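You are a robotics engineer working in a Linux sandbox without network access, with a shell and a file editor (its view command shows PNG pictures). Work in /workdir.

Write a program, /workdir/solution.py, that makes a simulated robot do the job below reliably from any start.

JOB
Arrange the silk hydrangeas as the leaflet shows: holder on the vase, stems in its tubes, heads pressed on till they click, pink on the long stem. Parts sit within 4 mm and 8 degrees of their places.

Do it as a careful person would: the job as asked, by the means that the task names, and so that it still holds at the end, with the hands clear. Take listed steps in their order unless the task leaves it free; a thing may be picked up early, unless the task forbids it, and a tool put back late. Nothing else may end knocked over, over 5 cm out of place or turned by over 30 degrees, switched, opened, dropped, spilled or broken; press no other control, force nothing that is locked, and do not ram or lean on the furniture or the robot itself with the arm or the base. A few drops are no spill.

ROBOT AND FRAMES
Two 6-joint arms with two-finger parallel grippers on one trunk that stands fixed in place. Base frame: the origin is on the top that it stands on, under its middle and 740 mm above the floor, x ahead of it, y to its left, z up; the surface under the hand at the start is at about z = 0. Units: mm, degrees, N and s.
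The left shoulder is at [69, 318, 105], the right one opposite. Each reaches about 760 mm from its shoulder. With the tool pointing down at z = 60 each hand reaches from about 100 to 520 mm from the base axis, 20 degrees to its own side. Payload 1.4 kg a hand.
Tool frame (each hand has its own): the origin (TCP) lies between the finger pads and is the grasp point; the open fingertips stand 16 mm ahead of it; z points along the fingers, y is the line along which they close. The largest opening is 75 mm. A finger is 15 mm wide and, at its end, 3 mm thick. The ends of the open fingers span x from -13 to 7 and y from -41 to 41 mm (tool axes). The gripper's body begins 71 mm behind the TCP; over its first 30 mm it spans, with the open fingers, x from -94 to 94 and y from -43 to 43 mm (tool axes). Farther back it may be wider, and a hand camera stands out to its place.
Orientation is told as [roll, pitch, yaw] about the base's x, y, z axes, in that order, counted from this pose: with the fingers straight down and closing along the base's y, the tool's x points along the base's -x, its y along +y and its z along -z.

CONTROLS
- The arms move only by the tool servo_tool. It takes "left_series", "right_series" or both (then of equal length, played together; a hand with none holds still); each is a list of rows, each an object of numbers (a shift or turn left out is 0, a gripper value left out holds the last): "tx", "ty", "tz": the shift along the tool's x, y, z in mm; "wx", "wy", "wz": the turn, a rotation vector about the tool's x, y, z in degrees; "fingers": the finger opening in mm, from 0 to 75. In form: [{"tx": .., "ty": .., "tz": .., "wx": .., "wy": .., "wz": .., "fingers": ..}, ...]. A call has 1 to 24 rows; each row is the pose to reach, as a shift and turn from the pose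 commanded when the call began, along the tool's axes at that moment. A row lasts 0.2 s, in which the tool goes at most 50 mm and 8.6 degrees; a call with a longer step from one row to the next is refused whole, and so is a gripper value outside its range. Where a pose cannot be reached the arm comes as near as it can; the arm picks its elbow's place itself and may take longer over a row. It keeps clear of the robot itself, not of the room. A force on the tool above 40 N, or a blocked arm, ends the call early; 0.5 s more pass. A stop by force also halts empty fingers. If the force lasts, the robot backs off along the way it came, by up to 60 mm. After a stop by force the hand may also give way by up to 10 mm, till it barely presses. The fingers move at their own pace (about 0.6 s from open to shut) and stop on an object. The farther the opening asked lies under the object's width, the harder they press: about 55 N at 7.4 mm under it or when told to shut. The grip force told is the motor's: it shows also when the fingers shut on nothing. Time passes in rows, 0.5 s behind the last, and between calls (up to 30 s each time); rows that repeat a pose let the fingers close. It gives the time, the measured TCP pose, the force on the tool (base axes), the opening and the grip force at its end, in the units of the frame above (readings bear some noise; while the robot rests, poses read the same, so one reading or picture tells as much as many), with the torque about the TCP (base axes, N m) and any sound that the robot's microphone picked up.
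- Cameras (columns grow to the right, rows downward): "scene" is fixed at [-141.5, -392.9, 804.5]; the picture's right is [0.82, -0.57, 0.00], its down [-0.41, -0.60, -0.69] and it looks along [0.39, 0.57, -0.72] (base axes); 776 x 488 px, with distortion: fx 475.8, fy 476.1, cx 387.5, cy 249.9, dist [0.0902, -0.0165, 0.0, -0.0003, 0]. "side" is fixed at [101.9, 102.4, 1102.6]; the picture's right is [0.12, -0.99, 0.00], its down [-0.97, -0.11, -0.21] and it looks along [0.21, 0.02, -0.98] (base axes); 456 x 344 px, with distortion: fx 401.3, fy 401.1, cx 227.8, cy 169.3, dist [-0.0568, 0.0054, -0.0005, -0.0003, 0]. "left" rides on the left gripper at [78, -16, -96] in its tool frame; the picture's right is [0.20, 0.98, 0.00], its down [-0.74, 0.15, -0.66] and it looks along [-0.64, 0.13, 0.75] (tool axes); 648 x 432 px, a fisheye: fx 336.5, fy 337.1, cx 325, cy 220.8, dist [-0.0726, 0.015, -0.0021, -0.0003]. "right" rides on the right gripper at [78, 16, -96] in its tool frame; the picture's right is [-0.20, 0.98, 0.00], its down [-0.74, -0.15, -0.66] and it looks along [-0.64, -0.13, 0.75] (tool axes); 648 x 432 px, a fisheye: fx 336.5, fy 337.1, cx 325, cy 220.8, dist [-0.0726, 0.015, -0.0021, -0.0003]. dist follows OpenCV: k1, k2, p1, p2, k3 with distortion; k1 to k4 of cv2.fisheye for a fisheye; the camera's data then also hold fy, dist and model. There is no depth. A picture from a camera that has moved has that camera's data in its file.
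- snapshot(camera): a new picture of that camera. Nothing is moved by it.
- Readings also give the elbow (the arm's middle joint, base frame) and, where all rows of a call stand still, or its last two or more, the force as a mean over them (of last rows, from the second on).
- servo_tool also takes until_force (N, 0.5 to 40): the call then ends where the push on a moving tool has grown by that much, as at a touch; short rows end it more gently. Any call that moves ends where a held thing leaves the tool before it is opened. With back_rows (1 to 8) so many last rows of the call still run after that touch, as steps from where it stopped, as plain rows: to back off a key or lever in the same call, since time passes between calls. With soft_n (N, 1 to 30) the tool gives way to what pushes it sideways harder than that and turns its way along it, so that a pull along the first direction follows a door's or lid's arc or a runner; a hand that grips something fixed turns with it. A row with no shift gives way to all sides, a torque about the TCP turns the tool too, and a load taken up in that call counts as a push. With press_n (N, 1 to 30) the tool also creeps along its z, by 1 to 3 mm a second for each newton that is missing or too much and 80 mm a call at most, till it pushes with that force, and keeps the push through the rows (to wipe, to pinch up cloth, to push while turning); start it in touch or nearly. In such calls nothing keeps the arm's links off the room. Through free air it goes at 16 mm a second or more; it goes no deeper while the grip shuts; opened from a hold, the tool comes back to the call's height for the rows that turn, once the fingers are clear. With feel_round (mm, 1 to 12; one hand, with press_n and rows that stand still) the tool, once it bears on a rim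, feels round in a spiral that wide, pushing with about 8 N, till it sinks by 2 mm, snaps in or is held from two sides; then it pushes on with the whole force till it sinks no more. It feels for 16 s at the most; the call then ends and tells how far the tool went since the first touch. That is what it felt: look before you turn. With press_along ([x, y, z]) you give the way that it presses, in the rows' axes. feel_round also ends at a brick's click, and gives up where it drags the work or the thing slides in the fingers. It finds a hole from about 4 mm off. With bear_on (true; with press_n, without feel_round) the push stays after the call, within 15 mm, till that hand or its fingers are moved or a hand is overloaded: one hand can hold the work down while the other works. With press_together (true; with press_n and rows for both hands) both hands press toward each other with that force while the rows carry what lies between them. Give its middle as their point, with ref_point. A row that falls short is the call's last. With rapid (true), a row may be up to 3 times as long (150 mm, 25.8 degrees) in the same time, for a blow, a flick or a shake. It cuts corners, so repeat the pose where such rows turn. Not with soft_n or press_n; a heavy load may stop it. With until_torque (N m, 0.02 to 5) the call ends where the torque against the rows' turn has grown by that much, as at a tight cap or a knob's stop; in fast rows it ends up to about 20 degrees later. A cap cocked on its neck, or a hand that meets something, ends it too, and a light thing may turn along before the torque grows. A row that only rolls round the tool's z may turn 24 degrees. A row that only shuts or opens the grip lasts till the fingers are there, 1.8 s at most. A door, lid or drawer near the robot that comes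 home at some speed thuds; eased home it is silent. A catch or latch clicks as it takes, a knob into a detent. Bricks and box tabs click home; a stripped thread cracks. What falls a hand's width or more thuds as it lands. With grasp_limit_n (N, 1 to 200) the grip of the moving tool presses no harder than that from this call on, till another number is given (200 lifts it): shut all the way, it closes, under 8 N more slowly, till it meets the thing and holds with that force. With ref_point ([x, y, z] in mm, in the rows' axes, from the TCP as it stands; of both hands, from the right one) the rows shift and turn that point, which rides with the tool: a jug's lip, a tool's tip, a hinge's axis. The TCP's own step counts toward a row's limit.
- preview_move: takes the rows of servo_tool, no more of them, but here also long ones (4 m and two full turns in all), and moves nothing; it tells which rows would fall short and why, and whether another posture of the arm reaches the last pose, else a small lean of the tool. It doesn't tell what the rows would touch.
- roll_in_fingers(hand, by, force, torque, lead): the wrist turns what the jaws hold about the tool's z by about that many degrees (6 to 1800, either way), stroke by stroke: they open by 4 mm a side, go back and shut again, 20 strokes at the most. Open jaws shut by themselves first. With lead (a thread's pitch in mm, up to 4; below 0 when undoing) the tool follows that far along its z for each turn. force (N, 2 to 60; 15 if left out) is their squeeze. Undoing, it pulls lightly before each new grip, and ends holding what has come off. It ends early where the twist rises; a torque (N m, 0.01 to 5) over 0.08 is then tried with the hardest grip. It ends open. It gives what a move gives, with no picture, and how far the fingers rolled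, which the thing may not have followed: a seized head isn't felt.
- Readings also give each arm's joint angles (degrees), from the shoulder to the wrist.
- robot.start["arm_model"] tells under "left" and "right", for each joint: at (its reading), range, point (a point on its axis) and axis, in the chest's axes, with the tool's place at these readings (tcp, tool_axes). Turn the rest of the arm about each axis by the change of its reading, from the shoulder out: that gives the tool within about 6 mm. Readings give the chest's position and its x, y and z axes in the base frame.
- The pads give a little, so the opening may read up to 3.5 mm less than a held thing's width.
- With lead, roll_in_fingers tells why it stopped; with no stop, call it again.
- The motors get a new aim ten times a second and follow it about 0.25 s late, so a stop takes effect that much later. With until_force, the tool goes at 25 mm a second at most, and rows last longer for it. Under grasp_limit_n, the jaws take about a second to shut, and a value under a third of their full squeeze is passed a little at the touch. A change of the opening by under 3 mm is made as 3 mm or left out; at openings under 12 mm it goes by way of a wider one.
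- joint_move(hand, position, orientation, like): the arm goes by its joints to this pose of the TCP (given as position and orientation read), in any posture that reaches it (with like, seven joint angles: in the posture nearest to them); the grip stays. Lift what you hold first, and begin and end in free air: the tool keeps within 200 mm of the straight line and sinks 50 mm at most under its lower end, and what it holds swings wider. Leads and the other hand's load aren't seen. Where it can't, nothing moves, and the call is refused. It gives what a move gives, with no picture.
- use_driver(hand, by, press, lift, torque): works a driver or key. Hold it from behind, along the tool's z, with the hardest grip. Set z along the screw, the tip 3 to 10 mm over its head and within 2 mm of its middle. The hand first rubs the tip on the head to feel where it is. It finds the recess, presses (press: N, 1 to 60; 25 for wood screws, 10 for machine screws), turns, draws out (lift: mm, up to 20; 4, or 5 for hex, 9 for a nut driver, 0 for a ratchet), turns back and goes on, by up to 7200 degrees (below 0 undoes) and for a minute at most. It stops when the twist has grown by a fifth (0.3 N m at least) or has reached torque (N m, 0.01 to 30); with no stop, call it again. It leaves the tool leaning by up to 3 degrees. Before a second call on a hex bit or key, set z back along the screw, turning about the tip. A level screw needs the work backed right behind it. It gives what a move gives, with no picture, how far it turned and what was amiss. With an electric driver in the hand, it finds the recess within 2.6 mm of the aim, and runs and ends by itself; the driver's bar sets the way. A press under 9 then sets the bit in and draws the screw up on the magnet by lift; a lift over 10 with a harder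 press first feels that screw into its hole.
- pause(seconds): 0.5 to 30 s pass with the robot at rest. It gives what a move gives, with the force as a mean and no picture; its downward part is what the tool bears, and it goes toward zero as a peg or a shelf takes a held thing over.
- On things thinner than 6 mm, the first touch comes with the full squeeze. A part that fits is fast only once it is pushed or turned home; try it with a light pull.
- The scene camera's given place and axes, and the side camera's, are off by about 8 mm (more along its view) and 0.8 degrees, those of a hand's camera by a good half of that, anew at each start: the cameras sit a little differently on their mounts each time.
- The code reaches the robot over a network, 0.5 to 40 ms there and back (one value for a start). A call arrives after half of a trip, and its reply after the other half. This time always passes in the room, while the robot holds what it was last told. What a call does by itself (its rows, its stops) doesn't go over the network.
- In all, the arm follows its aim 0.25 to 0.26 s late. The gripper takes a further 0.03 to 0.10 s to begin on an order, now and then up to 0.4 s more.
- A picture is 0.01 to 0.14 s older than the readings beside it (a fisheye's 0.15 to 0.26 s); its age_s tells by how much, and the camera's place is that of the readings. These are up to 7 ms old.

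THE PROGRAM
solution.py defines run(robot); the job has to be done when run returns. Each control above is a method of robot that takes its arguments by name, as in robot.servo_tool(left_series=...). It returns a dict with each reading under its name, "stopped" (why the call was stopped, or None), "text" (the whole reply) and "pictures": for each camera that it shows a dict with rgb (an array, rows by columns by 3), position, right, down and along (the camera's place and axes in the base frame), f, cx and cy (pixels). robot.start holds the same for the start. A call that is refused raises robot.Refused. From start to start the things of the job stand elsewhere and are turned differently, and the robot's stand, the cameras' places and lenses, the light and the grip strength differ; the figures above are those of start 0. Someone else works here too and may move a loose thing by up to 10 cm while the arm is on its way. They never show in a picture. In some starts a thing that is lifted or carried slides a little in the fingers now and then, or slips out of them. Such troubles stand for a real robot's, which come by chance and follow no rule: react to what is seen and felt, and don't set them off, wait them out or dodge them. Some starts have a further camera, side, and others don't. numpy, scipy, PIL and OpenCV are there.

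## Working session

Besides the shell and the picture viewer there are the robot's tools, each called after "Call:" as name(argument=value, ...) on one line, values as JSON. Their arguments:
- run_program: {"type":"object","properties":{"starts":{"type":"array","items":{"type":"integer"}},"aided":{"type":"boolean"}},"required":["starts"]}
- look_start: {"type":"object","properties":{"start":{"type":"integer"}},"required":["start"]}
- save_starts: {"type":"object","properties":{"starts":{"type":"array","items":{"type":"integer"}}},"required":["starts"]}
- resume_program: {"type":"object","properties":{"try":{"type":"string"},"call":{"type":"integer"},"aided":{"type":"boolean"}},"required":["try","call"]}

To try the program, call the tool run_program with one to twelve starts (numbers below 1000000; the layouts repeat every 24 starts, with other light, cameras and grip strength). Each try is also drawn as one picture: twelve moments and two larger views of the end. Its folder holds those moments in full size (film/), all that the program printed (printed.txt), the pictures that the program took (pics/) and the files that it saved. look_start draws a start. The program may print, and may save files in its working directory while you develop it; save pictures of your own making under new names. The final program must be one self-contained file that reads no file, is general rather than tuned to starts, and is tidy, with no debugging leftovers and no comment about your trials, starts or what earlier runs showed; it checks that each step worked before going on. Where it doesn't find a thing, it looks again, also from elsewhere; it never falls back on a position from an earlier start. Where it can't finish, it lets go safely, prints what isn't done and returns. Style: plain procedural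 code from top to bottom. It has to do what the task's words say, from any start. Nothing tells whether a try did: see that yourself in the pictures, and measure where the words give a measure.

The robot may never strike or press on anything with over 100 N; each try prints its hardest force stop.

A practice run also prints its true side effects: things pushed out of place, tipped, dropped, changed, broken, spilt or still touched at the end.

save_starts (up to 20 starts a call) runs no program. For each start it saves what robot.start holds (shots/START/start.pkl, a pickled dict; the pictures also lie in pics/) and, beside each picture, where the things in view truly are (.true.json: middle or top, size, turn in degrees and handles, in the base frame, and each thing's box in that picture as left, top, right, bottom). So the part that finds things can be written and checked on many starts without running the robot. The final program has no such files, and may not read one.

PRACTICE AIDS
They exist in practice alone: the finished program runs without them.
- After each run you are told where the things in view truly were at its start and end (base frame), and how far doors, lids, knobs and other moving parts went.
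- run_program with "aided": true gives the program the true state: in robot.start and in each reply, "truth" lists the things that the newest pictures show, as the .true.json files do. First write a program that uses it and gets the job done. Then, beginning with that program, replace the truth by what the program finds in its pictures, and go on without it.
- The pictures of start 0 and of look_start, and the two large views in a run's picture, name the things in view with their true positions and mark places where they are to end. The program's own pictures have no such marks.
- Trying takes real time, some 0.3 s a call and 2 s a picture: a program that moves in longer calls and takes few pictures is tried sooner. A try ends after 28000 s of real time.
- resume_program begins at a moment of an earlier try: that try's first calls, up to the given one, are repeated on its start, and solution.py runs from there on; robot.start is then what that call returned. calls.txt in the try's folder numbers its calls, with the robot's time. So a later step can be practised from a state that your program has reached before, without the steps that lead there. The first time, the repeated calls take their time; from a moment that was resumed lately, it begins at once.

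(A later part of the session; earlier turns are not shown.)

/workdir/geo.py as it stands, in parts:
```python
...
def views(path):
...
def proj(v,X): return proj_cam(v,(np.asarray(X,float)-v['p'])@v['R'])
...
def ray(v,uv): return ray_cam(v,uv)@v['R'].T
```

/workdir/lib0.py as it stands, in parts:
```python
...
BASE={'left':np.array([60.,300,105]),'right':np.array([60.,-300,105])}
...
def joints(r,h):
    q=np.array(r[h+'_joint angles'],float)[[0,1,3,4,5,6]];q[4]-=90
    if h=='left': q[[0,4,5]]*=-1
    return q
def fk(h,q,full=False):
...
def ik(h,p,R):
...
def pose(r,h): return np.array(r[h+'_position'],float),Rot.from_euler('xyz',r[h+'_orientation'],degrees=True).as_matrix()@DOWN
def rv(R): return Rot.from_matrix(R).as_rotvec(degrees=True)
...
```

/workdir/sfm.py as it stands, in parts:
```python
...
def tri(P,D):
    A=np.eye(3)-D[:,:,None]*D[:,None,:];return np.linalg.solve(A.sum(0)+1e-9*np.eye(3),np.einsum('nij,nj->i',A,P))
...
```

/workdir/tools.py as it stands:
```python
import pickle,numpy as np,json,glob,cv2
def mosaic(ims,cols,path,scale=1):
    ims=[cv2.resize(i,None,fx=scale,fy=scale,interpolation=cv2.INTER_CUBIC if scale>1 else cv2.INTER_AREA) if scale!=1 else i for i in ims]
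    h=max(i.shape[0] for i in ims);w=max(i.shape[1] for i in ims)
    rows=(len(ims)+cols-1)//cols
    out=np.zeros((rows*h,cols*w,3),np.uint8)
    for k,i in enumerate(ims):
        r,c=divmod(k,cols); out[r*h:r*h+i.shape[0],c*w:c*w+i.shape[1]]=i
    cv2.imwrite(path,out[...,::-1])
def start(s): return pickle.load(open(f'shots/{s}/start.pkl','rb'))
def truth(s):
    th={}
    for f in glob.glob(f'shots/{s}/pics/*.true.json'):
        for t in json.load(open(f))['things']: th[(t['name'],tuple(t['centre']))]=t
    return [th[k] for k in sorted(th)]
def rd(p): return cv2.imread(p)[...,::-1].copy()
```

```bash
cd /workdir; cat > fitk.py <<'E'
from geo import *
from scipy.optimize import least_squares
import sys
def grav(h,q):
    p,R,P,A=fk(h,q,True)
    com=[(P[1]+P[2])/2,(P[2]+P[3])/2,(P[3]+P[4])/2,P[4],P[4]+R@[5,0,60]];m=[1.3,0.9,0.45,0.35,0.8]
    return np.array([sum(np.cross(c-P[j],[0,0,-9.81*mm])@A[j] for k,(c,mm) in enumerate(zip(com,m)) if k+1>=j)/1000 for j in range(6)])
if __name__=='__main__':
  V,ci,pi,ob,X,e,Sm=pickle.load(open(sys.argv[1]+'/sfm.pkl','rb'))
  V=[v for v in V if v['n']>70]
  for v in V:
    h=v['cam'];p,R=pose(v['r'],h);v['q']=ik(h,p,R);v['mp']=R.T@(v['p0']-p);v['mR']=R.T@v['R0'];v['g']=grav(h,v['q'])
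    v['dq']=(ik(h,*v['cmd'][h])-v['q']) if v['cmd'] else np.zeros(6)
  for h in BASE:
    W=[v for v in V if v['cam']==h];print(h,len(W),np.mean([v['mp'] for v in W],0),np.std([v['mp'] for v in W],0),np.mean([v['g'] for v in W],0),np.std([v['g'] for v in W],0))
  def model(x,v):
    h=v['cam'];y=x[7:].reshape(2,-1)[int(h=='right')]
    q=v['q']+y[:6]+y[6:12]*v['g']+y[18:24]*np.tanh(v['dq']/0.2)+y[24:30]*np.tanh(v['g']/0.03)
    p,R=fk(h,q);Rb=Rot.from_rotvec(y[33:36],degrees=True).as_matrix();p=BASE[h]+y[30:33]+Rb@(p-BASE[h]);R=Rb@R
    return p+R@(v['mp']+y[12:15]),R@Rot.from_rotvec(y[15:18],degrees=True).as_matrix()@v['mR']
  def res(x):
    G=Rot.from_rotvec(x[3:6],degrees=True).as_matrix();c=np.array([350,100,50.]);o=[]
    for v in V:
        p,R=model(x,v);o.append(np.r_[c+x[:3]+(1+x[6]/100)*G@(v['p']-c)-p,rv(G@v['R']@R.T)*4])
    return np.array(o)
  for name,use in [('off+cam',(1,0,0,0,0)),('+flex',(1,1,0,0,0)),('+flex+back',(1,1,1,0,0)),('+flex+gsign',(1,1,0,1,0)),('all',(1,1,1,1,0)),('all+base',(1,1,1,1,1))]:
    s=np.r_[[2]*6,[1*use[1]]*6,[4]*3,[.5]*3,[.5*use[2]]*6,[.5*use[3]]*6,[3*use[4]]*3,[1*use[4]]*3]+1e-6
    sg=np.r_[[20]*3,[5]*3,5,s,s];act=sg>1e-4
    def full(z): x=np.zeros(len(sg));x[act]=z*sg[act];return x
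    r=least_squares(lambda z:np.r_[res(full(z)).ravel()/0.4,z],np.zeros(act.sum()),loss='soft_l1',max_nfev=15);x=full(r.x)
    E=res(x);print(name,'rms',np.sqrt((E**2).mean(0))/[1,1,1,4,4,4],'glob',x[:7])
    for y in x[7:].reshape(2,-1): print('   off',y[:6],'flex',y[6:12],'cam',y[12:18],'\n      back',y[18:24],'gs',y[24:30],'base',y[30:])
E
time python3 fitk.py runs/005_start9
```

```text
left 31 [ 78.28 -15.56 -96.73] [0.64 0.6  0.18] [ 0.    5.87  5.3   0.26 -0.01  0.01] [0.   2.2  0.19 0.21 0.04 0.01]
right 40 [ 78.35  16.52 -96.97] [0.4  0.28 0.18] [ 0.    6.51  5.24  0.25  0.   -0.  ] [0.   2.36 0.26 0.28 0.09 0.01]
off+cam rms [0.58 0.68 0.62 0.19 0.14 0.15] glob [ -5.35  11.4  -10.64   0.67   1.14   1.08  -0.68]
   off [ 0.61  0.89  0.41  2.29 -1.91 -0.77] flex [0. 0. 0. 0. 0. 0.] cam [-8.09  1.86  6.72 -0.23 -0.03 -0.07] 
      back [0. 0. 0. 0. 0. 0.] gs [0. 0. 0. 0. 0. 0.] base [0. 0. 0. 0. 0. 0.]
   off [ 1.69  1.01 -0.36 -0.74  0.47 -0.58] flex [0. 0. 0. 0. 0. 0.] cam [ 0.77  0.63  5.65  0.21  0.13 -0.06] 
      back [0. 0. 0. 0. 0. 0.] gs [0. 0. 0. 0. 0. 0.] base [0. 0. 0. 0. 0. 0.]
+flex rms [0.55 0.64 0.43 0.09 0.11 0.15] glob [ -6.08  10.97 -13.17   0.5    1.24   1.14  -0.59]
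   off [ 0.65  0.42  0.04  2.11 -1.76 -0.81] flex [-0.    0.05  0.12  0.4   2.16  0.01] cam [-7.76  1.75  8.65 -0.19  0.05 -0.07] 
      back [0. 0. 0. 0. 0. 0.] gs [0. 0. 0. 0. 0. 0.] base [0. 0. 0. 0. 0. 0.]
   off [ 1.74  0.79 -0.57 -0.82  0.52 -0.61] flex [0.   0.03 0.06 0.49 1.02 0.27] cam [ 1.02  0.63  6.6   0.21  0.2  -0.06] 
      back [0. 0. 0. 0. 0. 0.] gs [0. 0. 0. 0. 0. 0.] base [0. 0. 0. 0. 0. 0.]
+flex+back rms [0.71 1.06 0.54 0.11 0.09 0.1 ] glob [ -6.08   9.42 -10.56   0.46   1.21   1.03  -0.15]
   off [ 0.66  0.63  0.23  1.15 -1.7  -0.74] flex [ 0.    0.05  0.23  0.12  0.08 -0.  ] cam [-6.79  1.21  0.57 -0.15  0.   -0.06] 
      back [-0.17 -0.06 -0.01  0.03 -0.11 -0.07] gs [0. 0. 0. 0. 0. 0.] base [0. 0. 0. 0. 0. 0.]
   off [ 1.61  0.32  0.01 -0.78  0.56 -0.62] flex [0.   0.06 0.02 0.16 0.06 0.  ] cam [ 1.98  0.87  2.77  0.23  0.16 -0.06] 
      back [-0.15 -0.03 -0.02 -0.04 -0.11 -0.06] gs [0. 0. 0. 0. 0. 0.] base [0. 0. 0. 0. 0. 0.]
+flex+gsign rms [0.78 1.22 0.49 0.1  0.11 0.14] glob [ -5.82   9.85 -10.35   0.56   1.17   1.02  -0.01]
   off [ 0.6   0.66  0.25  1.2  -1.81 -0.72] flex [-0.    0.03  0.21  0.06  0.04 -0.  ] cam [-6.83  1.16  0.59 -0.18  0.05 -0.05] 
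      back [0. 0. 0. 0. 0. 0.] gs [ 0.    0.02  0.02  0.07  0.13 -0.03] base [0. 0. 0. 0. 0. 0.]
   off [ 1.61  0.27  0.02 -0.88  0.53 -0.62] flex [-0.    0.06  0.03  0.08  0.05  0.  ] cam [ 2.12  0.85  2.78  0.21  0.17 -0.06] 
      back [0. 0. 0. 0. 0. 0.] gs [0.   0.02 0.   0.07 0.13 0.01] base [0. 0. 0. 0. 0. 0.]
all rms [0.74 1.1  0.49 0.09 0.08 0.1 ] glob [ -6.27   9.44 -10.56   0.47   1.24   1.03  -0.17]
   off [ 0.66  0.61  0.23  1.12 -1.7  -0.75] flex [-0.    0.06  0.23  0.13  0.03 -0.  ] cam [-6.72  1.14  0.58 -0.15  0.02 -0.05] 
      back [-0.17 -0.05 -0.01  0.03 -0.11 -0.07] gs [ 0.    0.    0.01  0.08  0.11 -0.03] base [0. 0. 0. 0. 0. 0.]
   off [ 1.6   0.32  0.04 -0.77  0.51 -0.63] flex [0.   0.06 0.01 0.04 0.03 0.  ] cam [ 2.02  0.87  2.82  0.24  0.18 -0.06] 
      back [-0.15 -0.03 -0.02 -0.05 -0.09 -0.06] gs [0.   0.02 0.   0.08 0.07 0.01] base [0. 0. 0. 0. 0. 0.]
all+base rms [0.72 1.05 0.46 0.07 0.08 0.1 ] glob [-5.51  8.37 -8.98  0.31  0.89  0.85 -0.24]
   off [ 0.44  0.15  0.27  0.97 -1.66 -0.67] flex [ 0.    0.04  0.24  0.07  0.02 -0.  ] cam [-6.81  1.18  0.6  -0.13 -0.04 -0.05] 
      back [-0.17 -0.06 -0.    0.03 -0.09 -0.07] gs [-0.   -0.    0.02  0.08  0.07 -0.02] base [ 0.54 -0.33  0.19  0.09  0.25  0.11]
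   off [ 1.14  0.28  0.05 -0.63  0.45 -0.61] flex [-0.    0.06 -0.01  0.05  0.03 -0.  ] cam [ 1.93  0.89  2.57  0.22  0.16 -0.06] 
      back [-0.14 -0.02 -0.02 -0.05 -0.09 -0.05] gs [-0.    0.02  0.    0.07  0.07 -0.  ] base [-0.41  0.15  0.01 -0.2  -0.42  0.28]
real	1m6.546s
user	1m12.544s
sys	0m0.157s
```

```bash
cd /workdir; cat > t1.py <<'E'
from geo import *
V=[v for v in views('runs/005_start9/log.pkl') if v['cam'] in BASE]
for h in BASE:
    W=[v for v in V if v['cam']==h];A=[];b=[];rr=[];d1=[]
    for v in W:
        p,R=pose(v['r'],h);A.append(np.c_[R,np.eye(3)]);b.append(v['p']-p);rr.append(R.T@v['R'])
        p2,R2=fk(h,v['q']);d1.append(np.r_[p2-p,rv(R2@R.T)])
    A=np.vstack(A);b=np.hstack(b);x=np.linalg.lstsq(A,b,rcond=None)[0];print(h,x,(A@x-b).reshape(-1,3).std(0))
    M=Rot.from_matrix(rr).mean();print(np.round(M.as_matrix().T,4).tolist(),(M.inv()*Rot.from_matrix(rr)).as_rotvec(degrees=True).std(0),np.std(d1,0),np.mean(d1,0))
    print(np.array([pose(v['r'],h)[1].T@(v['p']-pose(v['r'],h)[0]) for v in W])[:12].T)
for s in range(8):
  d=start(s)
  for h in BASE:
    p,R=pose(d,h);c=d['pictures'][h];print(s,h,R.T@(c['position']-p),(R.T@c['along']*100),R.T@c['right']*100,c['f'],c['cx'],c['cy'],c['dist'])
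E
python3 t1.py
```

```text
left [ 78.23 -16.24 -96.3   -0.67   0.94   0.27] [0.14 0.18 0.14]
[[0.2037, 0.979, 0.0001], [-0.739, 0.1538, -0.6559], [-0.6422, 0.1336, 0.7548]] [0.06 0.06 0.05] [0.22 0.21 0.27 0.05 0.06 0.05] [-0.03  0.03 -0.04  0.01  0.01  0.01]
[[ 78.99  77.89  78.14  77.29  78.62  79.27  78.66  77.9   77.2   77.78  77.79  77.31]
 [-15.54 -15.21 -15.04 -15.04 -15.08 -15.76 -15.12 -15.22 -15.72 -15.37 -15.77 -15.34]
 [-96.36 -97.01 -96.55 -96.76 -96.92 -96.46 -96.43 -96.57 -96.51 -96.71 -97.2  -96.79]]
right [ 78.24  16.18 -96.4   -0.53   0.19   0.57] [0.16 0.14 0.14]
[[-0.2025, 0.9793, 0.0004], [-0.7393, -0.1526, -0.6559], [-0.6422, -0.1331, 0.7549]] [0.04 0.07 0.04] [0.21 0.15 0.26 0.05 0.05 0.05] [-0.04  0.01 -0.09 -0.01  0.    0.  ]
[[ 78.73  77.62  78.53  78.47  77.9   78.38  78.58  78.86  78.88  77.84  77.94  78.14]
 [ 16.32  15.95  16.61  16.72  16.2   16.55  16.7   16.5   16.55  16.52  16.37  17.31]
 [-96.81 -97.21 -96.85 -97.19 -96.9  -96.91 -96.84 -97.23 -96.98 -96.9  -97.21 -96.8 ]]
0 left [ 78.01 -17.66 -96.75] [-64.32  13.34  75.39] [20.24 97.93 -0.06] 336.5 325.0 220.8 [-0.07  0.01 -0.   -0.  ]
0 right [ 77.73  15.75 -97.06] [-64.29 -13.32  75.43] [-20.27  97.92   0.02] 336.5 325.0 220.8 [-0.07  0.01 -0.   -0.  ]
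1 left [ 79.04 -17.64 -96.96] [-64.16  13.49  75.51] [20.44 97.89 -0.12] 336.5 325.0 220.8 [-0.07  0.01 -0.   -0.  ]
1 right [ 78.23  15.59 -97.19] [-64.3  -13.09  75.47] [-20.13  97.95  -0.15] 336.5 325.0 220.8 [-0.07  0.01 -0.   -0.  ]
2 left [ 79.63 -15.74 -96.73] [-64.3   13.2   75.45] [20.33 97.92  0.2 ] 336.5 325.0 220.8 [-0.07  0.01 -0.   -0.  ]
2 right [ 78.87  16.32 -96.74] [-64.31 -13.57  75.38] [-20.38  97.9    0.24] 336.5 325.0 220.8 [-0.07  0.01 -0.   -0.  ]
3 left [ 76.94 -15.71 -96.38] [-64.38  13.46  75.32] [20.32 97.91 -0.13] 336.5 325.0 220.8 [-0.07  0.01 -0.   -0.  ]
3 right [ 77.77  16.75 -97.18] [-64.33 -13.16  75.42] [-20.24  97.92  -0.17] 336.5 325.0 220.8 [-0.07  0.01 -0.   -0.  ]
4 left [ 77.61 -17.05 -96.36] [-64.4   13.47  75.32] [20.26 97.92 -0.19] 336.5 325.0 220.8 [-0.07  0.01 -0.   -0.  ]
4 right [ 77.66  15.99 -97.03] [-64.4  -13.14  75.36] [-20.26  97.93  -0.23] 336.5 325.0 220.8 [-0.07  0.01 -0.   -0.  ]
5 left [ 77.14 -16.58 -96.52] [-64.35  13.31  75.38] [20.31 97.92  0.05] 336.5 325.0 220.8 [-0.07  0.01 -0.   -0.  ]
5 right [ 77.43  16.35 -96.97] [-64.22 -13.36  75.48] [-20.31  97.92   0.05] 336.5 325.0 220.8 [-0.07  0.01 -0.   -0.  ]
6 left [ 78.79 -15.17 -96.6 ] [-64.29  13.41  75.41] [20.37 97.9  -0.04] 336.5 325.0 220.8 [-0.07  0.01 -0.   -0.  ]
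6 right [ 78.2   16.27 -96.18] [-64.34 -13.24  75.4 ] [-20.15  97.95   0.  ] 336.5 325.0 220.8 [-0.07  0.01 -0.   -0.  ]
7 left [ 76.74 -16.12 -96.78] [-64.3   13.12  75.46] [20.22 97.93  0.21] 336.5 325.0 220.8 [-0.07  0.01 -0.   -0.  ]
7 right [ 77.71  16.65 -96.92] [-64.25 -13.48  75.43] [-20.4   97.9    0.12] 336.5 325.0 220.8 [-0.07  0.01 -0.   -0.  ]
```

```bash
cd /workdir; cat > t1.py <<'E'
from geo import *
from fitk import grav
L=pickle.load(open('runs/005_start9/log.pkl','rb'))
def tau(r,h,key='_force'):
    q=joints(r,h);p,R,P,A=fk(h,q,True);F=np.array(r[h+key]);T=np.array(r[h+'_ft_torque'])
    return np.array([a@(np.cross(p-pp,F)/1000+T) for pp,a in zip(P,A)])
for h in BASE:
    D=[];T=[];G=[];MV=[];CR=[]
    for i,(n,k,r,c) in enumerate(L):
        if n=='pause' and h+'_series' in L[i-1][1]:
            q=ik(h,*pose(r,h));D.append(q-ik(h,*c[h]));T.append(tau(r,h,'_mean force'));G.append(grav(h,q))
            MV.append(np.sign(ik(h,*c[h])-ik(h,*L[i-3][3][h])) if L[i-3][3] else np.zeros(6));CR.append(q-ik(h,*pose(L[i-1][2],h)))
    D,T,G,MV,CR=map(np.array,(D,T,G,MV,CR))
    for j in range(6):
        A=np.c_[np.radians(D[:,j]),np.ones(len(D))];x=np.linalg.lstsq(A,T[:,j],rcond=None)[0]
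        print(h,j,'kp',x,'res',(A@x-T[:,j]).std().round(3),'dq fwd %.2f+-%.2f back %.2f+-%.2f'%(D[MV[:,j]>0,j].mean(),D[MV[:,j]>0,j].std(),D[MV[:,j]<0,j].mean(),D[MV[:,j]<0,j].std()),'creep',np.abs(CR[:,j]).mean().round(2),np.abs(CR[:,j]).max().round(2))
E
python3 t1.py; python3 -c "
from tools import *
mosaic([rd('tmp/med_left.png'),rd('tmp/med_right.png')],1,'tmp/a.png',2)"
```

```text
left 0 kp [30.94  0.07] res 0.202 dq fwd -0.26+-0.22 back 0.13+-0.26 creep 0.05 0.26
left 1 kp [-39.16   0.13] res 0.285 dq fwd -0.68+-0.33 back 0.73+-0.44 creep 0.06 0.44
left 2 kp [115.24  -0.07] res 0.745 dq fwd -0.56+-0.18 back 0.81+-0.46 creep 0.14 0.57
left 3 kp [-73.71   0.02] res 0.923 dq fwd -0.51+-0.36 back 0.49+-0.18 creep 0.5 2.11
left 4 kp [0.21 0.02] res 0.106 dq fwd -0.63+-0.18 back 0.50+-0.17 creep 0.22 0.71
left 5 kp [ 7.03 -0.03] res 0.194 dq fwd -0.61+-0.20 back 0.59+-0.08 creep 1.29 2.32
right 0 kp [25.11 -0.01] res 0.417 dq fwd -0.16+-0.18 back 0.14+-0.13 creep 0.05 0.22
right 1 kp [-34.31   0.31] res 0.39 dq fwd -0.82+-0.35 back 1.12+-0.35 creep 0.07 0.19
right 2 kp [95.37  0.04] res 0.936 dq fwd -0.80+-0.41 back 0.98+-0.44 creep 0.13 0.43
right 3 kp [-64.21   0.2 ] res 1.232 dq fwd -0.52+-0.30 back 0.52+-0.29 creep 0.36 2.08
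right 4 kp [3.42 0.01] res 0.163 dq fwd -0.56+-0.23 back 0.60+-0.29 creep 0.38 1.48
right 5 kp [ 5.21 -0.04] res 0.185 dq fwd -0.66+-0.18 back 0.62+-0.12 creep 1.29 2.36
```

```bash
cd /workdir; cat > t1.py <<'E'
from geo import *
from fitk import grav
L=pickle.load(open('runs/005_start9/log.pkl','rb'))
for h in BASE:
  for sgn in [1,-1]:
    D=[];T=[]
    for i,(n,k,r,c) in enumerate(L):
        if n=='pause' and h+'_series' in L[i-1][1]:
            q=ik(h,*pose(r,h));D.append(q-ik(h,*c[h]));p,R,P,A=fk(h,q,True);F=np.array(r[h+'_mean force']);Tq=np.array(r[h+'_ft_torque'])
            T.append([a@(np.cross(p-pp,F)/1000+sgn*Tq) for pp,a in zip(P,A)])
    D,T=map(np.array,(D,T));print(h,sgn)
    A=np.c_[np.radians(D),np.ones(len(D))];x=np.linalg.lstsq(A,T,rcond=None)[0];print(x.T.round(1));print((A@x-T).std(0))
E
python3 t1.py
```

```text
left 1
[[ 32.7  -3.5  -4.9   1.7  -0.8  -2.7   0.1]
 [ 21.5 -26.8  16.2   1.6   4.6  -2.2   0.1]
 [ 45.8 -94.5  25.    4.3  20.8  -9.7   0.2]
 [ 32.5 -81.8   0.8   6.   13.7  -8.4   0.2]
 [-13.3  -0.1  -0.3   1.7   4.   -3.7   0. ]
 [ -4.7   3.6   6.3  -3.2  -2.2  10.5  -0.1]]
[0.2  0.23 0.42 0.29 0.07 0.18]
left -1
[[ 28.8  -2.8  -5.7  -0.5   1.7   9.2   0.1]
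 [ 21.7 -30.9  12.1  -9.7   3.5  -1.1   0.1]
 [ 46.  -98.6  20.9  -7.   19.7  -8.7   0.2]
 [ 32.8 -85.9  -3.2  -5.2  12.6  -7.3   0.2]
 [-12.2  -2.   -2.3   3.1  -5.8  -6.4   0. ]
 [ -0.1   3.2   7.4  -1.4  -3.3  -1.3  -0. ]]
[0.21 0.26 0.45 0.31 0.08 0.19]
right 1
[[ 18.1   1.    0.9   1.1 -13.2  15.3  -0. ]
 [  2.5 -28.9  10.6  11.7  -4.6  -1.5   0.3]
 [ -1.9 -77.   29.8  19.   -8.3 -12.6   0.4]
 [  1.1 -74.7   5.7  20.4  -5.4  -3.8   0.3]
 [-18.8  -1.4   1.2   3.4   6.8  -5.3   0. ]
 [ -3.6   0.5  -0.7   0.7   6.8   4.4  -0. ]]
[0.36 0.37 0.68 0.47 0.12 0.17]
right -1
[[ 15.8   0.3  -0.1   1.2  -9.6  24.3  -0. ]
 [  2.1 -29.6   8.    1.4  -3.8  -4.6   0.3]
 [ -2.3 -77.8  27.2   8.7  -7.6 -15.6   0.4]
 [  0.7 -75.5   3.1  10.2  -4.6  -6.8   0.3]
 [-18.   -1.7   0.1   2.2  -4.6  -5.3   0. ]
 [ -1.2   2.4   1.5   1.1   5.5  -5.   -0.1]]
[0.35 0.39 0.71 0.49 0.13 0.17]
```

```bash
cd /workdir; python3 -c "
from tools import *
ims=[]
for s in range(8):
  a=start(s)['pictures']['left']['rgb'];ims.append(a[130:260,180:470])
mosaic(ims,2,'tmp/b.png',3)
a=cv2.resize(rd('tmp/med_left.png'),None,fx=2.5,fy=2.5,interpolation=cv2.INTER_CUBIC)[300:]
a=(255*(a/255.)**0.55).astype(np.uint8)
cv2.imwrite('tmp/a.png',a[...,::-1])"
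```

```text
(no output)
```

View /workdir/tmp/a.png

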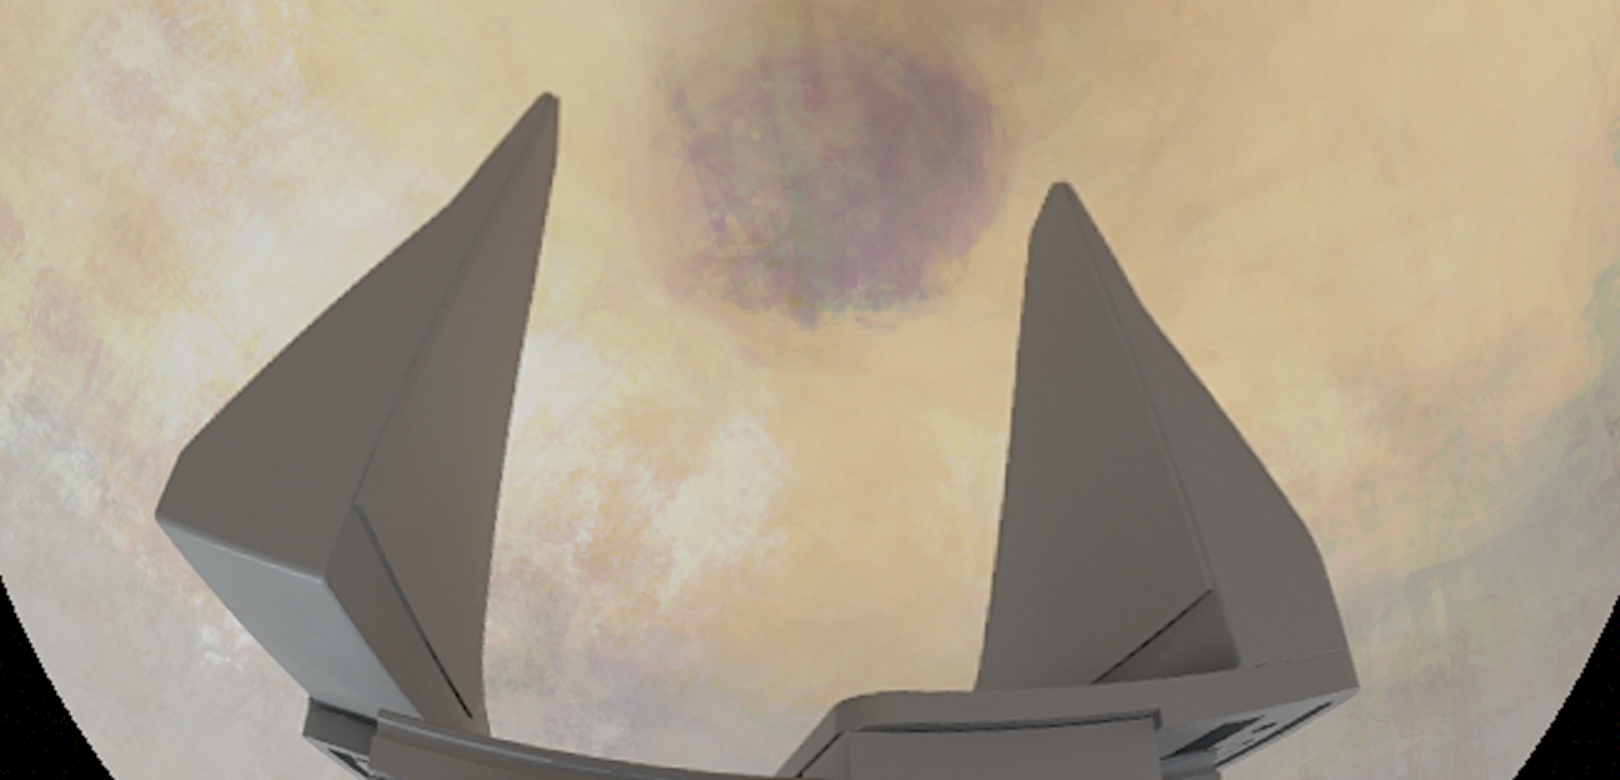

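View /workdir/tmp/b.png

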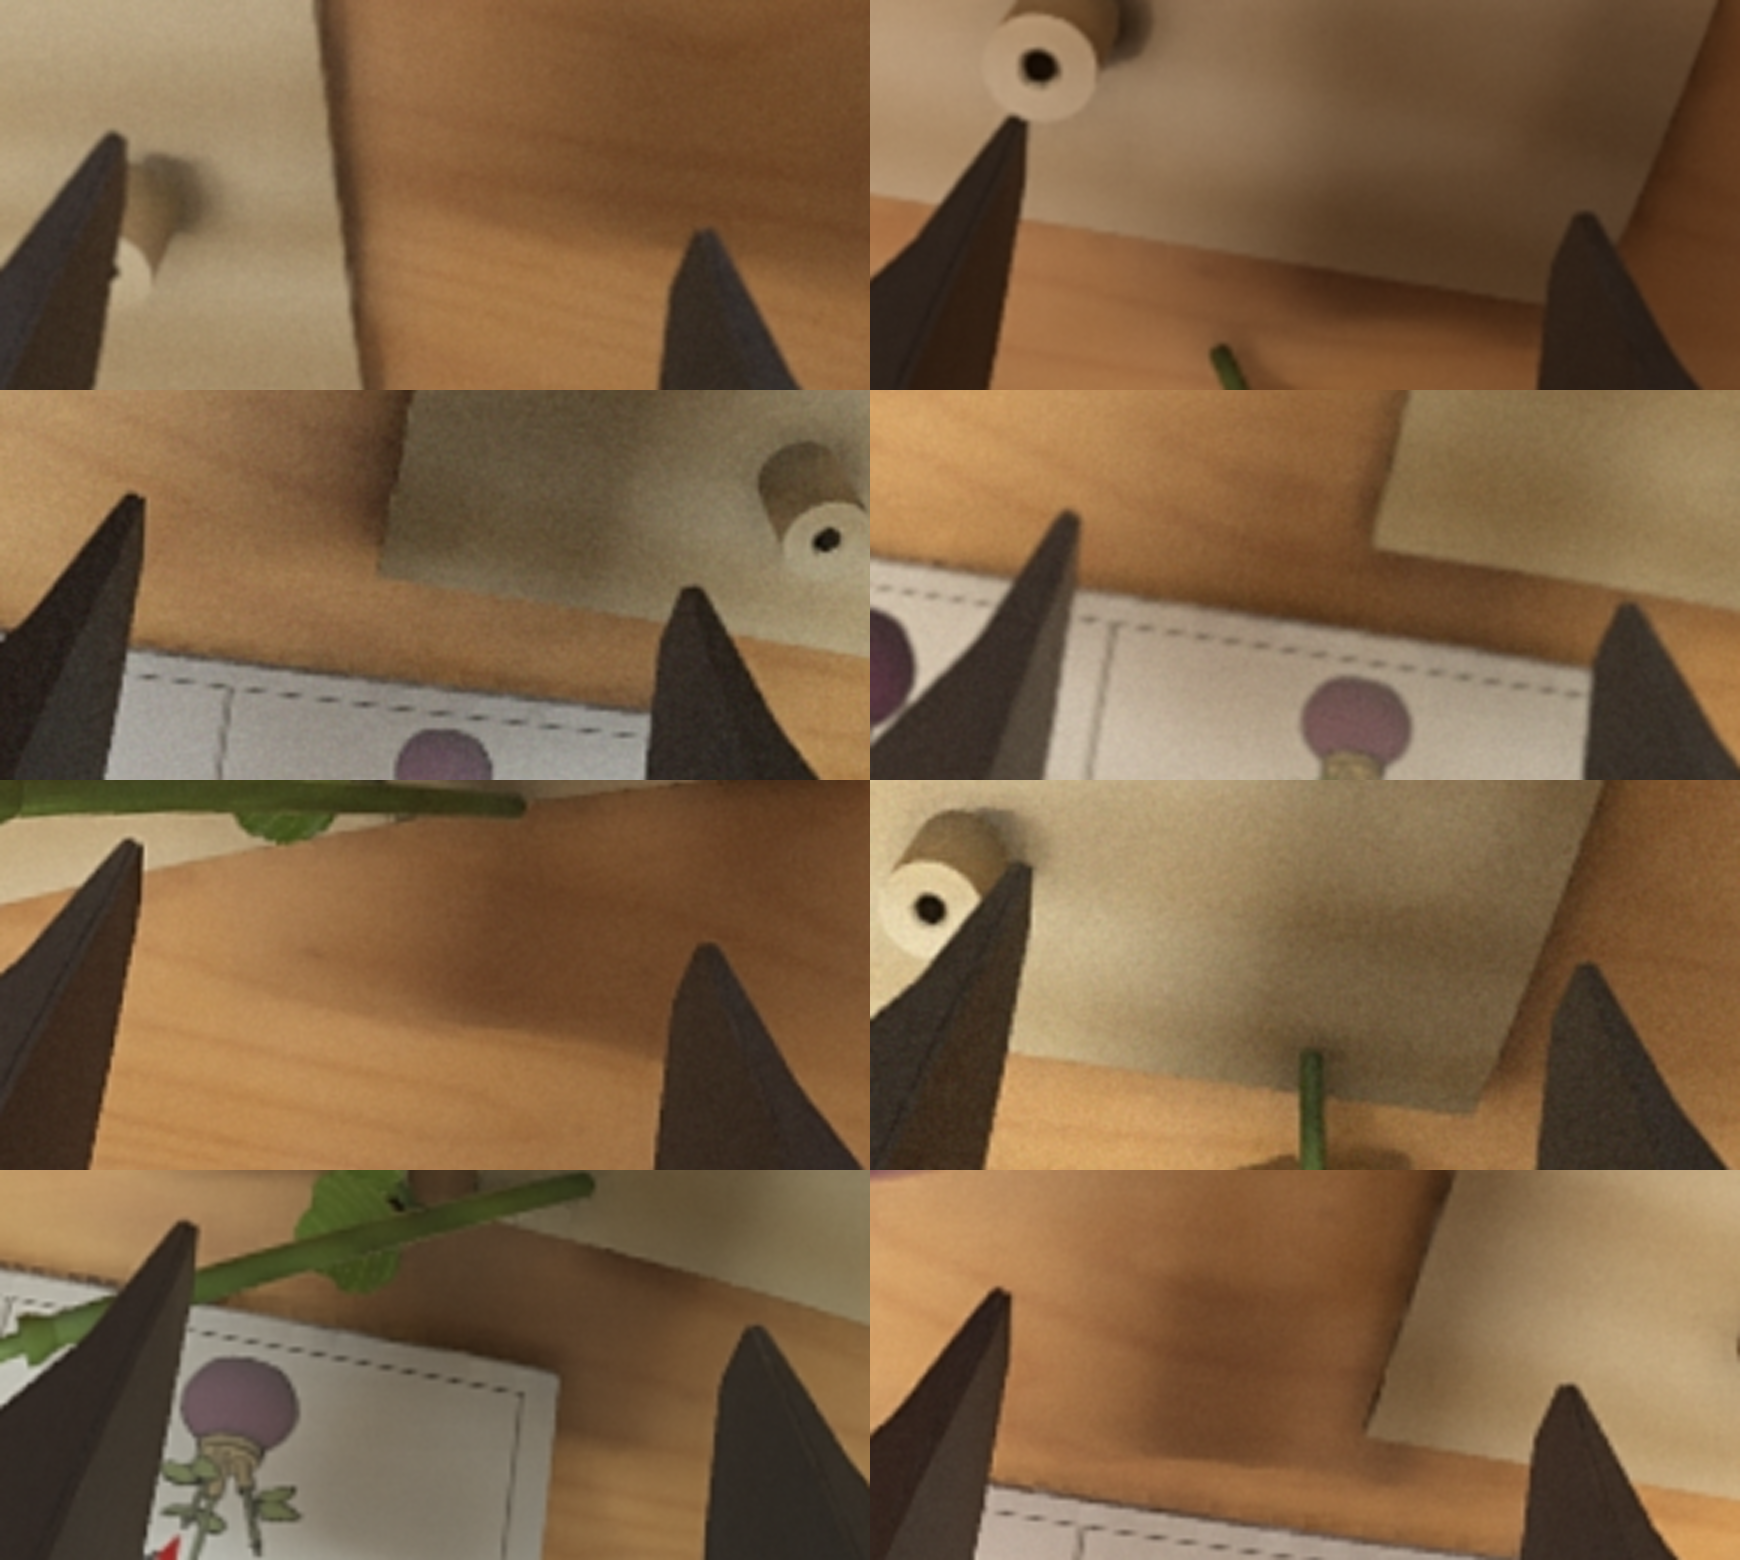

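```bash
cd /workdir; cat >> geo.py <<'E'
def orth(M): u,_,w=np.linalg.svd(M);return u@w
def nominal(h):
    s=1 if h=='right' else -1
    return np.array([78.2,16.2*s,-96.35]),orth(np.array([[-0.2031*s,0.9792,0],[-0.7392,-0.1532*s,-0.6559],[-0.6422,-0.1333*s,0.7549]]).T)
def rotv(w): return cv2.Rodrigues(np.radians(np.asarray(w,float)))[0]
def sample(img,uv):
    uv=np.asarray(uv,np.float32);sh=uv.shape[:-1];m=uv.reshape(-1,sh[-1],2) if uv.ndim>2 else uv[None]
    return cv2.remap(img,m,None,cv2.INTER_LINEAR,borderMode=cv2.BORDER_REPLICATE).reshape(sh+img.shape[2:])
E
cat > fing.py <<'E'
from geo import *
from scipy.optimize import least_squares
from scipy.sparse import lil_matrix
v0=start(9)['pictures']['left'];mp,mR=nominal('left');v=dict(v0,p=mp+[-6.8,1.2,0.6],R=mR)
Lf=np.array([(483,640),(558,150),(559,98),(547,92),(452,203),(181,452),(156,515)],float);Rf=np.array([(985,640),(1029,237),(1053,183),(1068,183),(1146,313),(1320,548),(1343,650)],float)
from sfm import tri
M=[]
for k,(a,b) in enumerate(zip(Lf,Rf)):
    a=ray(v,(a+[0,300]+.5)/2.5-.5);b=ray(v,(b+[0,300]+.5)/2.5-.5)
    if k==0: X=v['p']+a*(-37.5-v['p'][1])/a[1];X[1]*=-1
    else: X=tri(np.array([v['p']*[1,-1,1],v['p']]),np.array([a*[1,-1,1],b]))
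    M.append(X-[0,37.5,0])
M=np.array(M);print(M)
imgs=[(h,start(s)['pictures'][h]) for s in range(24) for h in BASE]
def outline(M,w=75):
    P=[];T=[]
    for s in (-1,1):
        for k,n in zip(range(5),(14,4,1,8,14)):
            a,b=(M[k]+[0,w/2,0])*[1,s,1],(M[k+1]+[0,w/2,0])*[1,s,1];t=(np.arange(n)+1.5)/(n+2)
            P.append(a+t[:,None]*(b-a));T.append(np.tile((b-a)*s,(n,1)))
    return np.vstack(P),np.vstack(T)
def cam(h,pic,x):
    mp,mR=nominal(h);return dict(pic,p=mp+x[:3],R=rotv(x[3:])@mR)
def search(h,pic,x,M,rng):
    v=cam(h,pic,x);P,T=outline(M);uv=proj(v,P);t=proj(v,P+T*0.01)-uv;t/=np.linalg.norm(t,axis=1)[:,None];n=np.c_[t[:,1],-t[:,0]]
    s=np.arange(-rng,rng+.01,.25);g=cv2.GaussianBlur(pic['rgb'][...,0].astype(np.float32),(0,0),0.8)
    pr=np.mean([sample(g,uv[:,None]+s[None,:,None]*n[:,None]+o*t[:,None]) for o in (-1,0,1)],0)
    d=(pr[:,4:]-pr[:,:-4]);sc=d/(pr[:,:-4]*0+1);k=sc.argmax(1)
    return uv+n*s[k+2][:,None],n,sc.max(1)>4
X=np.zeros((48,6))
for it,rng in enumerate([16,10,5,3,3]):
    ob=[search(h,p,x,M,rng) for (h,p),x in zip(imgs,X)]
    def res(z):
        Mm=z[:21].reshape(7,3);P,_=outline(Mm);o=[]
        for (h,p),x,(uv,n,g) in zip(imgs,z[21:].reshape(48,6),ob): o+=[((proj(cam(h,p,x),P)-uv)*n).sum(1)*g/0.3,x/[3,3,3,.3,.3,.3]/2]
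        return np.r_[np.concatenate(o),((Mm-M0)/(3 if it>1 else .01)).ravel(),Mm[:3,1]/.02,(Mm[1:4,2]-16)/.2]
    M0=M.copy();z=np.r_[M.ravel(),X.ravel()];m=len(res(z));sp=lil_matrix((m,len(z)));sp[:,:21]=1
    for i in range(48): sp[i*88:(i+1)*88,21+6*i:27+6*i]=1
    from scipy.optimize._numdiff import approx_derivative
    for k in range(5):
        r=res(z);J=approx_derivative(res,z,method='2-point',abs_step=1e-4,sparsity=sp).toarray();w=1/np.sqrt(1+(r/(rng))**2);w[-27:]=1
        z=z-np.linalg.lstsq(J*w[:,None],r*w,rcond=None)[0]
    M=z[:21].reshape(7,3);X=z[21:].reshape(48,6);print(it,np.median(np.abs(res(z)))*.3,np.mean([o[2].mean() for o in ob]))
print(M);print(X.mean(0),X.std(0));print(X[18:20]);print(X[:8])
E
time python3 fing.py
```

```text
[[-36.21   0.   -58.06]
 [-11.13   3.79  15.87]
 [ -0.01   3.89  15.94]
 [  2.01   5.44  13.87]
 [  2.23  10.81 -16.  ]
 [ -4.72  35.29 -55.13]
 [ -3.74  33.64 -68.24]]
0 0.7896585043811278 0.8892276422764228
1 0.6962639262789412 0.960619918699187
2 0.19772223388516075 0.9240345528455284
3 0.19194022234800245 0.9634146341463415
4 0.1206949446727453 0.9735772357723577
[[-25.35   0.04  -9.37]
 [ -5.89  -0.05  15.94]
 [  5.27   0.02  15.91]
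 [  6.36   2.43  16.02]
 [  7.3    6.67 -12.67]
 [  8.12  17.36 -40.56]
 [ -3.74  33.64 -68.24]]
[-0.88  0.38  2.03 -0.18  0.01 -0.14] [4.04 2.98 5.34 0.53 0.32 0.39]
[[-7.9   2.35 10.75 -0.   -0.07 -0.17]
 [ 0.23  0.48  7.14 -0.1   0.38  0.29]]
[[-0.11  3.83  9.36  0.22  0.23  0.11]
 [ 2.44 -5.81 -3.59 -0.45  0.24 -0.4 ]
 [ 0.34  0.66  3.76  0.07  0.25  0.07]
 [ 0.6  -3.19  6.79 -0.73  0.16 -0.21]
 [ 1.47  3.59  0.89  0.08 -0.07  0.33]
 [-4.43  2.17  2.46 -0.39 -0.08  0.3 ]
 [-1.66 -8.77 21.5   0.57  0.19 -0.83]
 [-9.76  0.13  6.53 -0.58 -0.42  0.27]]
real	0m6.855s
user	0m10.252s
sys	0m0.355s
```

```bash
cd /workdir; cat > cal.py <<'E'
from geo import *
import scipy.sparse as sp
from sfm import feats,tracks,tri
from fitk import grav
SIG=np.r_[[2.]*6,[.01,.1,.1,.5,.5,.5],[.15]*6,[4.]*3,[.4]*3]
def lash(v): return np.tanh((ik(v['cam'],*v['cmd'][v['cam']])-v['q'])/0.2) if v['cmd'] else np.zeros(6)
def prep(V):
    for v in V:
        v['q']=(ik(v['cam'],*pose(v['r'],v['cam']))+joints(v['r'],v['cam']))/2;v['g']=grav(v['cam'],v['q']);v['l']=lash(v)
def place(v,y,e):
    h=v['cam'];q=v['q']+y[:6]+y[6:12]*v['g']+y[12:18]*v['l']+e
    p,R,P,A=fk(h,q,True);mp,mR=nominal(h);v['p']=p+R@(mp+y[18:21]);v['R']=R@rotv(y[21:])@mR;v['tp']=p;v['tR']=R
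    J=np.array([np.r_[np.cross(a,v['p']-pp),a] for pp,a in zip(P,A)]).T*np.pi/180
    M=np.zeros((6,6));M[:3,:3]=R;M[3:,3:]=R*np.pi/180
    return np.c_[J,J*v['g'],J*v['l'],M],J
def solve(V,ci,pi,ob,X,sig=SIG,se=0.08,iters=(30,10,5,3,2,1,1,.7,.7,.7),mean=None):
    n=len(V);x=np.zeros(48+6*n);s=np.r_[sig,sig,np.full(6*n,se)] if len(sig)==24 else np.r_[sig,np.full(6*n,se)];x0=np.zeros_like(x)
    if mean is not None: x0[:48]=mean;x[:48]=mean
    e1=np.cross(ob,[0,1,0.]);e1/=np.linalg.norm(e1,axis=1)[:,None];B=np.stack([e1,np.cross(ob,e1)],1)*336
    for c in iters:
      for rep_ in range(2):
        T=np.zeros((6*n,len(x)))
        for k,v in enumerate(V):
            o=24*(v['cam']=='right');T[6*k:6*k+6,o:o+24],T[6*k:6*k+6,48+6*k:54+6*k]=place(v,x[o:o+24],x[48+6*k:54+6*k])
        P=np.array([v['p'] for v in V]);R=np.array([v['R'] for v in V])
        Y=np.einsum('nji,nj->ni',R[ci],X[pi]-P[ci]);d=np.linalg.norm(Y,axis=1);u=Y/d[:,None]
        r=np.einsum('nij,nj->ni',B,u);e=np.linalg.norm(r,axis=1);w=1/(1+(e/(2*c))**2)/max(c*0.6,0.4)*((u*ob).sum(1)>0.5)
        JX=np.einsum('nij,njk,nlk->nil',B,(np.eye(3)-u[:,:,None]*u[:,None,:])/d[:,None,None],R[ci])*w[:,None,None]
        Jr=np.cross(JX,(X[pi]-P[ci])[:,None,:]);Jc=np.concatenate([-JX,Jr],2)
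        m=len(ci);rows_=np.arange(2*m).reshape(m,2,1)
        A=sp.csr_matrix((Jc.ravel(),(np.broadcast_to(rows_,(m,2,6)).ravel(),np.broadcast_to((ci[:,None]*6+np.arange(6))[:,None,:],(m,2,6)).ravel())),shape=(2*m,6*n))
        C=sp.csr_matrix((JX.ravel(),(np.broadcast_to(rows_,(m,2,3)).ravel(),np.broadcast_to((pi[:,None]*3+np.arange(3))[:,None,:],(m,2,3)).ravel())),shape=(2*m,3*len(X)))
        rr=(r*w[:,None]).ravel()
        H=np.zeros((len(X),3,3));np.add.at(H,pi,np.einsum('nij,nik->njk',JX,JX));H+=np.eye(3)*1e-5
        Hi=sp.bsr_matrix((np.linalg.inv(H),np.arange(len(X)),np.arange(len(X)+1)))
        W=A.T@C;Sm=(A.T@A-W@Hi@W.T).toarray();g=A.T@rr-W@(Hi@(C.T@rr))
        N=T.T@Sm@T+np.diag(1/s**2);dx=-np.linalg.solve(N,T.T@g+(x-x0)/s**2);dX=-Hi@(C.T@rr+W.T@(T@dx))
        x+=dx;X=X+np.clip(dX.reshape(-1,3),-200,200)
    return x,X,e,np.sqrt(np.diag(np.linalg.inv(N)))
if __name__=='__main__':
    import sys
    V,ci,pi,ob,X,e,Sm=pickle.load(open(sys.argv[1]+'/sfm.pkl','rb'));prep(V)
    x,X,e,sd=solve(V,ci,pi,ob,X)
    print(np.median(e),(e<1).mean());print(x[:48].reshape(8,6));print(sd[:48].reshape(8,6))
    for h in BASE: print(h,x[48:].reshape(-1,6)[[v['cam']==h and v['n']>50 for v in V]].std(0)*100)
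    good=np.bincount(pi,e<1)>=4;z=X[good];z=z[(np.abs(z[:,2])<8)&(z[:,0]<600)&(z[:,0]>0)];print(len(z),np.histogram(z[:,2],16,(-8,8))[0])
    pickle.dump((V,x,X[good]),open(sys.argv[1]+'/cal.pkl','wb'))
E
time python3 cal.py runs/005_start9
```

```text
0.3772005691336404 0.7146446937821412
[[ 0.68  0.37 -0.34  2.5  -1.88 -0.75]
 [ 0.    0.06  0.1   0.53  1.2  -0.09]
 [-0.18 -0.05  0.04  0.02 -0.11 -0.07]
 [-7.62  2.17  9.65 -0.13  0.02 -0.05]
 [ 1.69  0.63 -0.44 -0.72  0.6  -0.68]
 [ 0.    0.04  0.03  0.43  0.45  0.14]
 [-0.16 -0.03 -0.   -0.03 -0.09 -0.07]
 [ 0.78  0.77  6.65  0.23  0.14 -0.04]]
[[0.04 0.09 0.49 0.15 0.04 0.39]
 [0.01 0.01 0.08 0.11 0.29 0.49]
 [0.02 0.02 0.02 0.02 0.02 0.02]
 [0.17 0.77 0.45 0.02 0.02 0.38]
 [0.03 0.07 0.36 0.09 0.04 0.38]
 [0.01 0.01 0.06 0.07 0.19 0.47]
 [0.02 0.02 0.02 0.02 0.02 0.01]
 [0.16 0.83 0.25 0.02 0.02 0.38]]
left [6.45 4.16 3.49 4.8  5.86 4.65]
right [7.03 3.66 4.09 5.7  6.45 5.15]
152 [ 3  5  4 10  4 11 12 21 23 11  8 10  5 11  8  6]
real	0m4.098s
user	0m5.923s
sys	0m0.370s
```

```bash
cd /workdir; cat >> geo.py <<'E'
def persp(v,X,half,size=300,up=(0,0,1.)):
    "upright pinhole crop about X; returns image and its camera"
    X=np.array(X,float);a=X-v['p'];d=np.linalg.norm(a);a/=d;r=np.cross(a,up);r/=np.linalg.norm(r);R=np.c_[r,np.cross(a,r),a]
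    c=dict(p=v['p'],R=R,f=size/2*d/half,fy=size/2*d/half,cx=(size-1)/2,cy=(size-1)/2,dist=[0]*5,model='radial')
    uv=np.stack(np.meshgrid(np.arange(size),np.arange(size)),-1);m=proj(v,v['p']+100*ray(c,uv)).astype(np.float32)
    c['rgb']=cv2.remap(v['rgb'],m,None,cv2.INTER_CUBIC);return c
def sees(v,X,m=30):
    u=proj(v,X);Y=(np.array(X)-v['p'])@v['R']
    if Y[2]<0 or not(m<u[0]<648-m and m<u[1]<432-m): return False
    f=cv2.dilate(cv2.imread(f"tmp/mask_{v['cam']}.png",0),np.ones((m,m)));return f[int(u[1]),int(u[0])]==0
E
python3 -c "
from geo import *
V,x,X=pickle.load(open('runs/005_start9/cal.pkl','rb'))
T=(235,-39,35)
W=sorted([(np.linalg.norm(v['p']-T),k) for k,v in enumerate(V) if sees(v,T,40)])[:20]
print([(k,int(d)) for d,k in W])
mosaic([persp(V[k],T,45,370)['rgb'] for d,k in W],5,'tmp/a.png')
"
```

```text
[(80, 195), (48, 198), (79, 213), (76, 215), (71, 216), (70, 217), (81, 225), (69, 227), (58, 229), (68, 230), (63, 234), (57, 234), (62, 243), (77, 247), (59, 252), (66, 270), (65, 271), (54, 282), (74, 286), (75, 289)]
```

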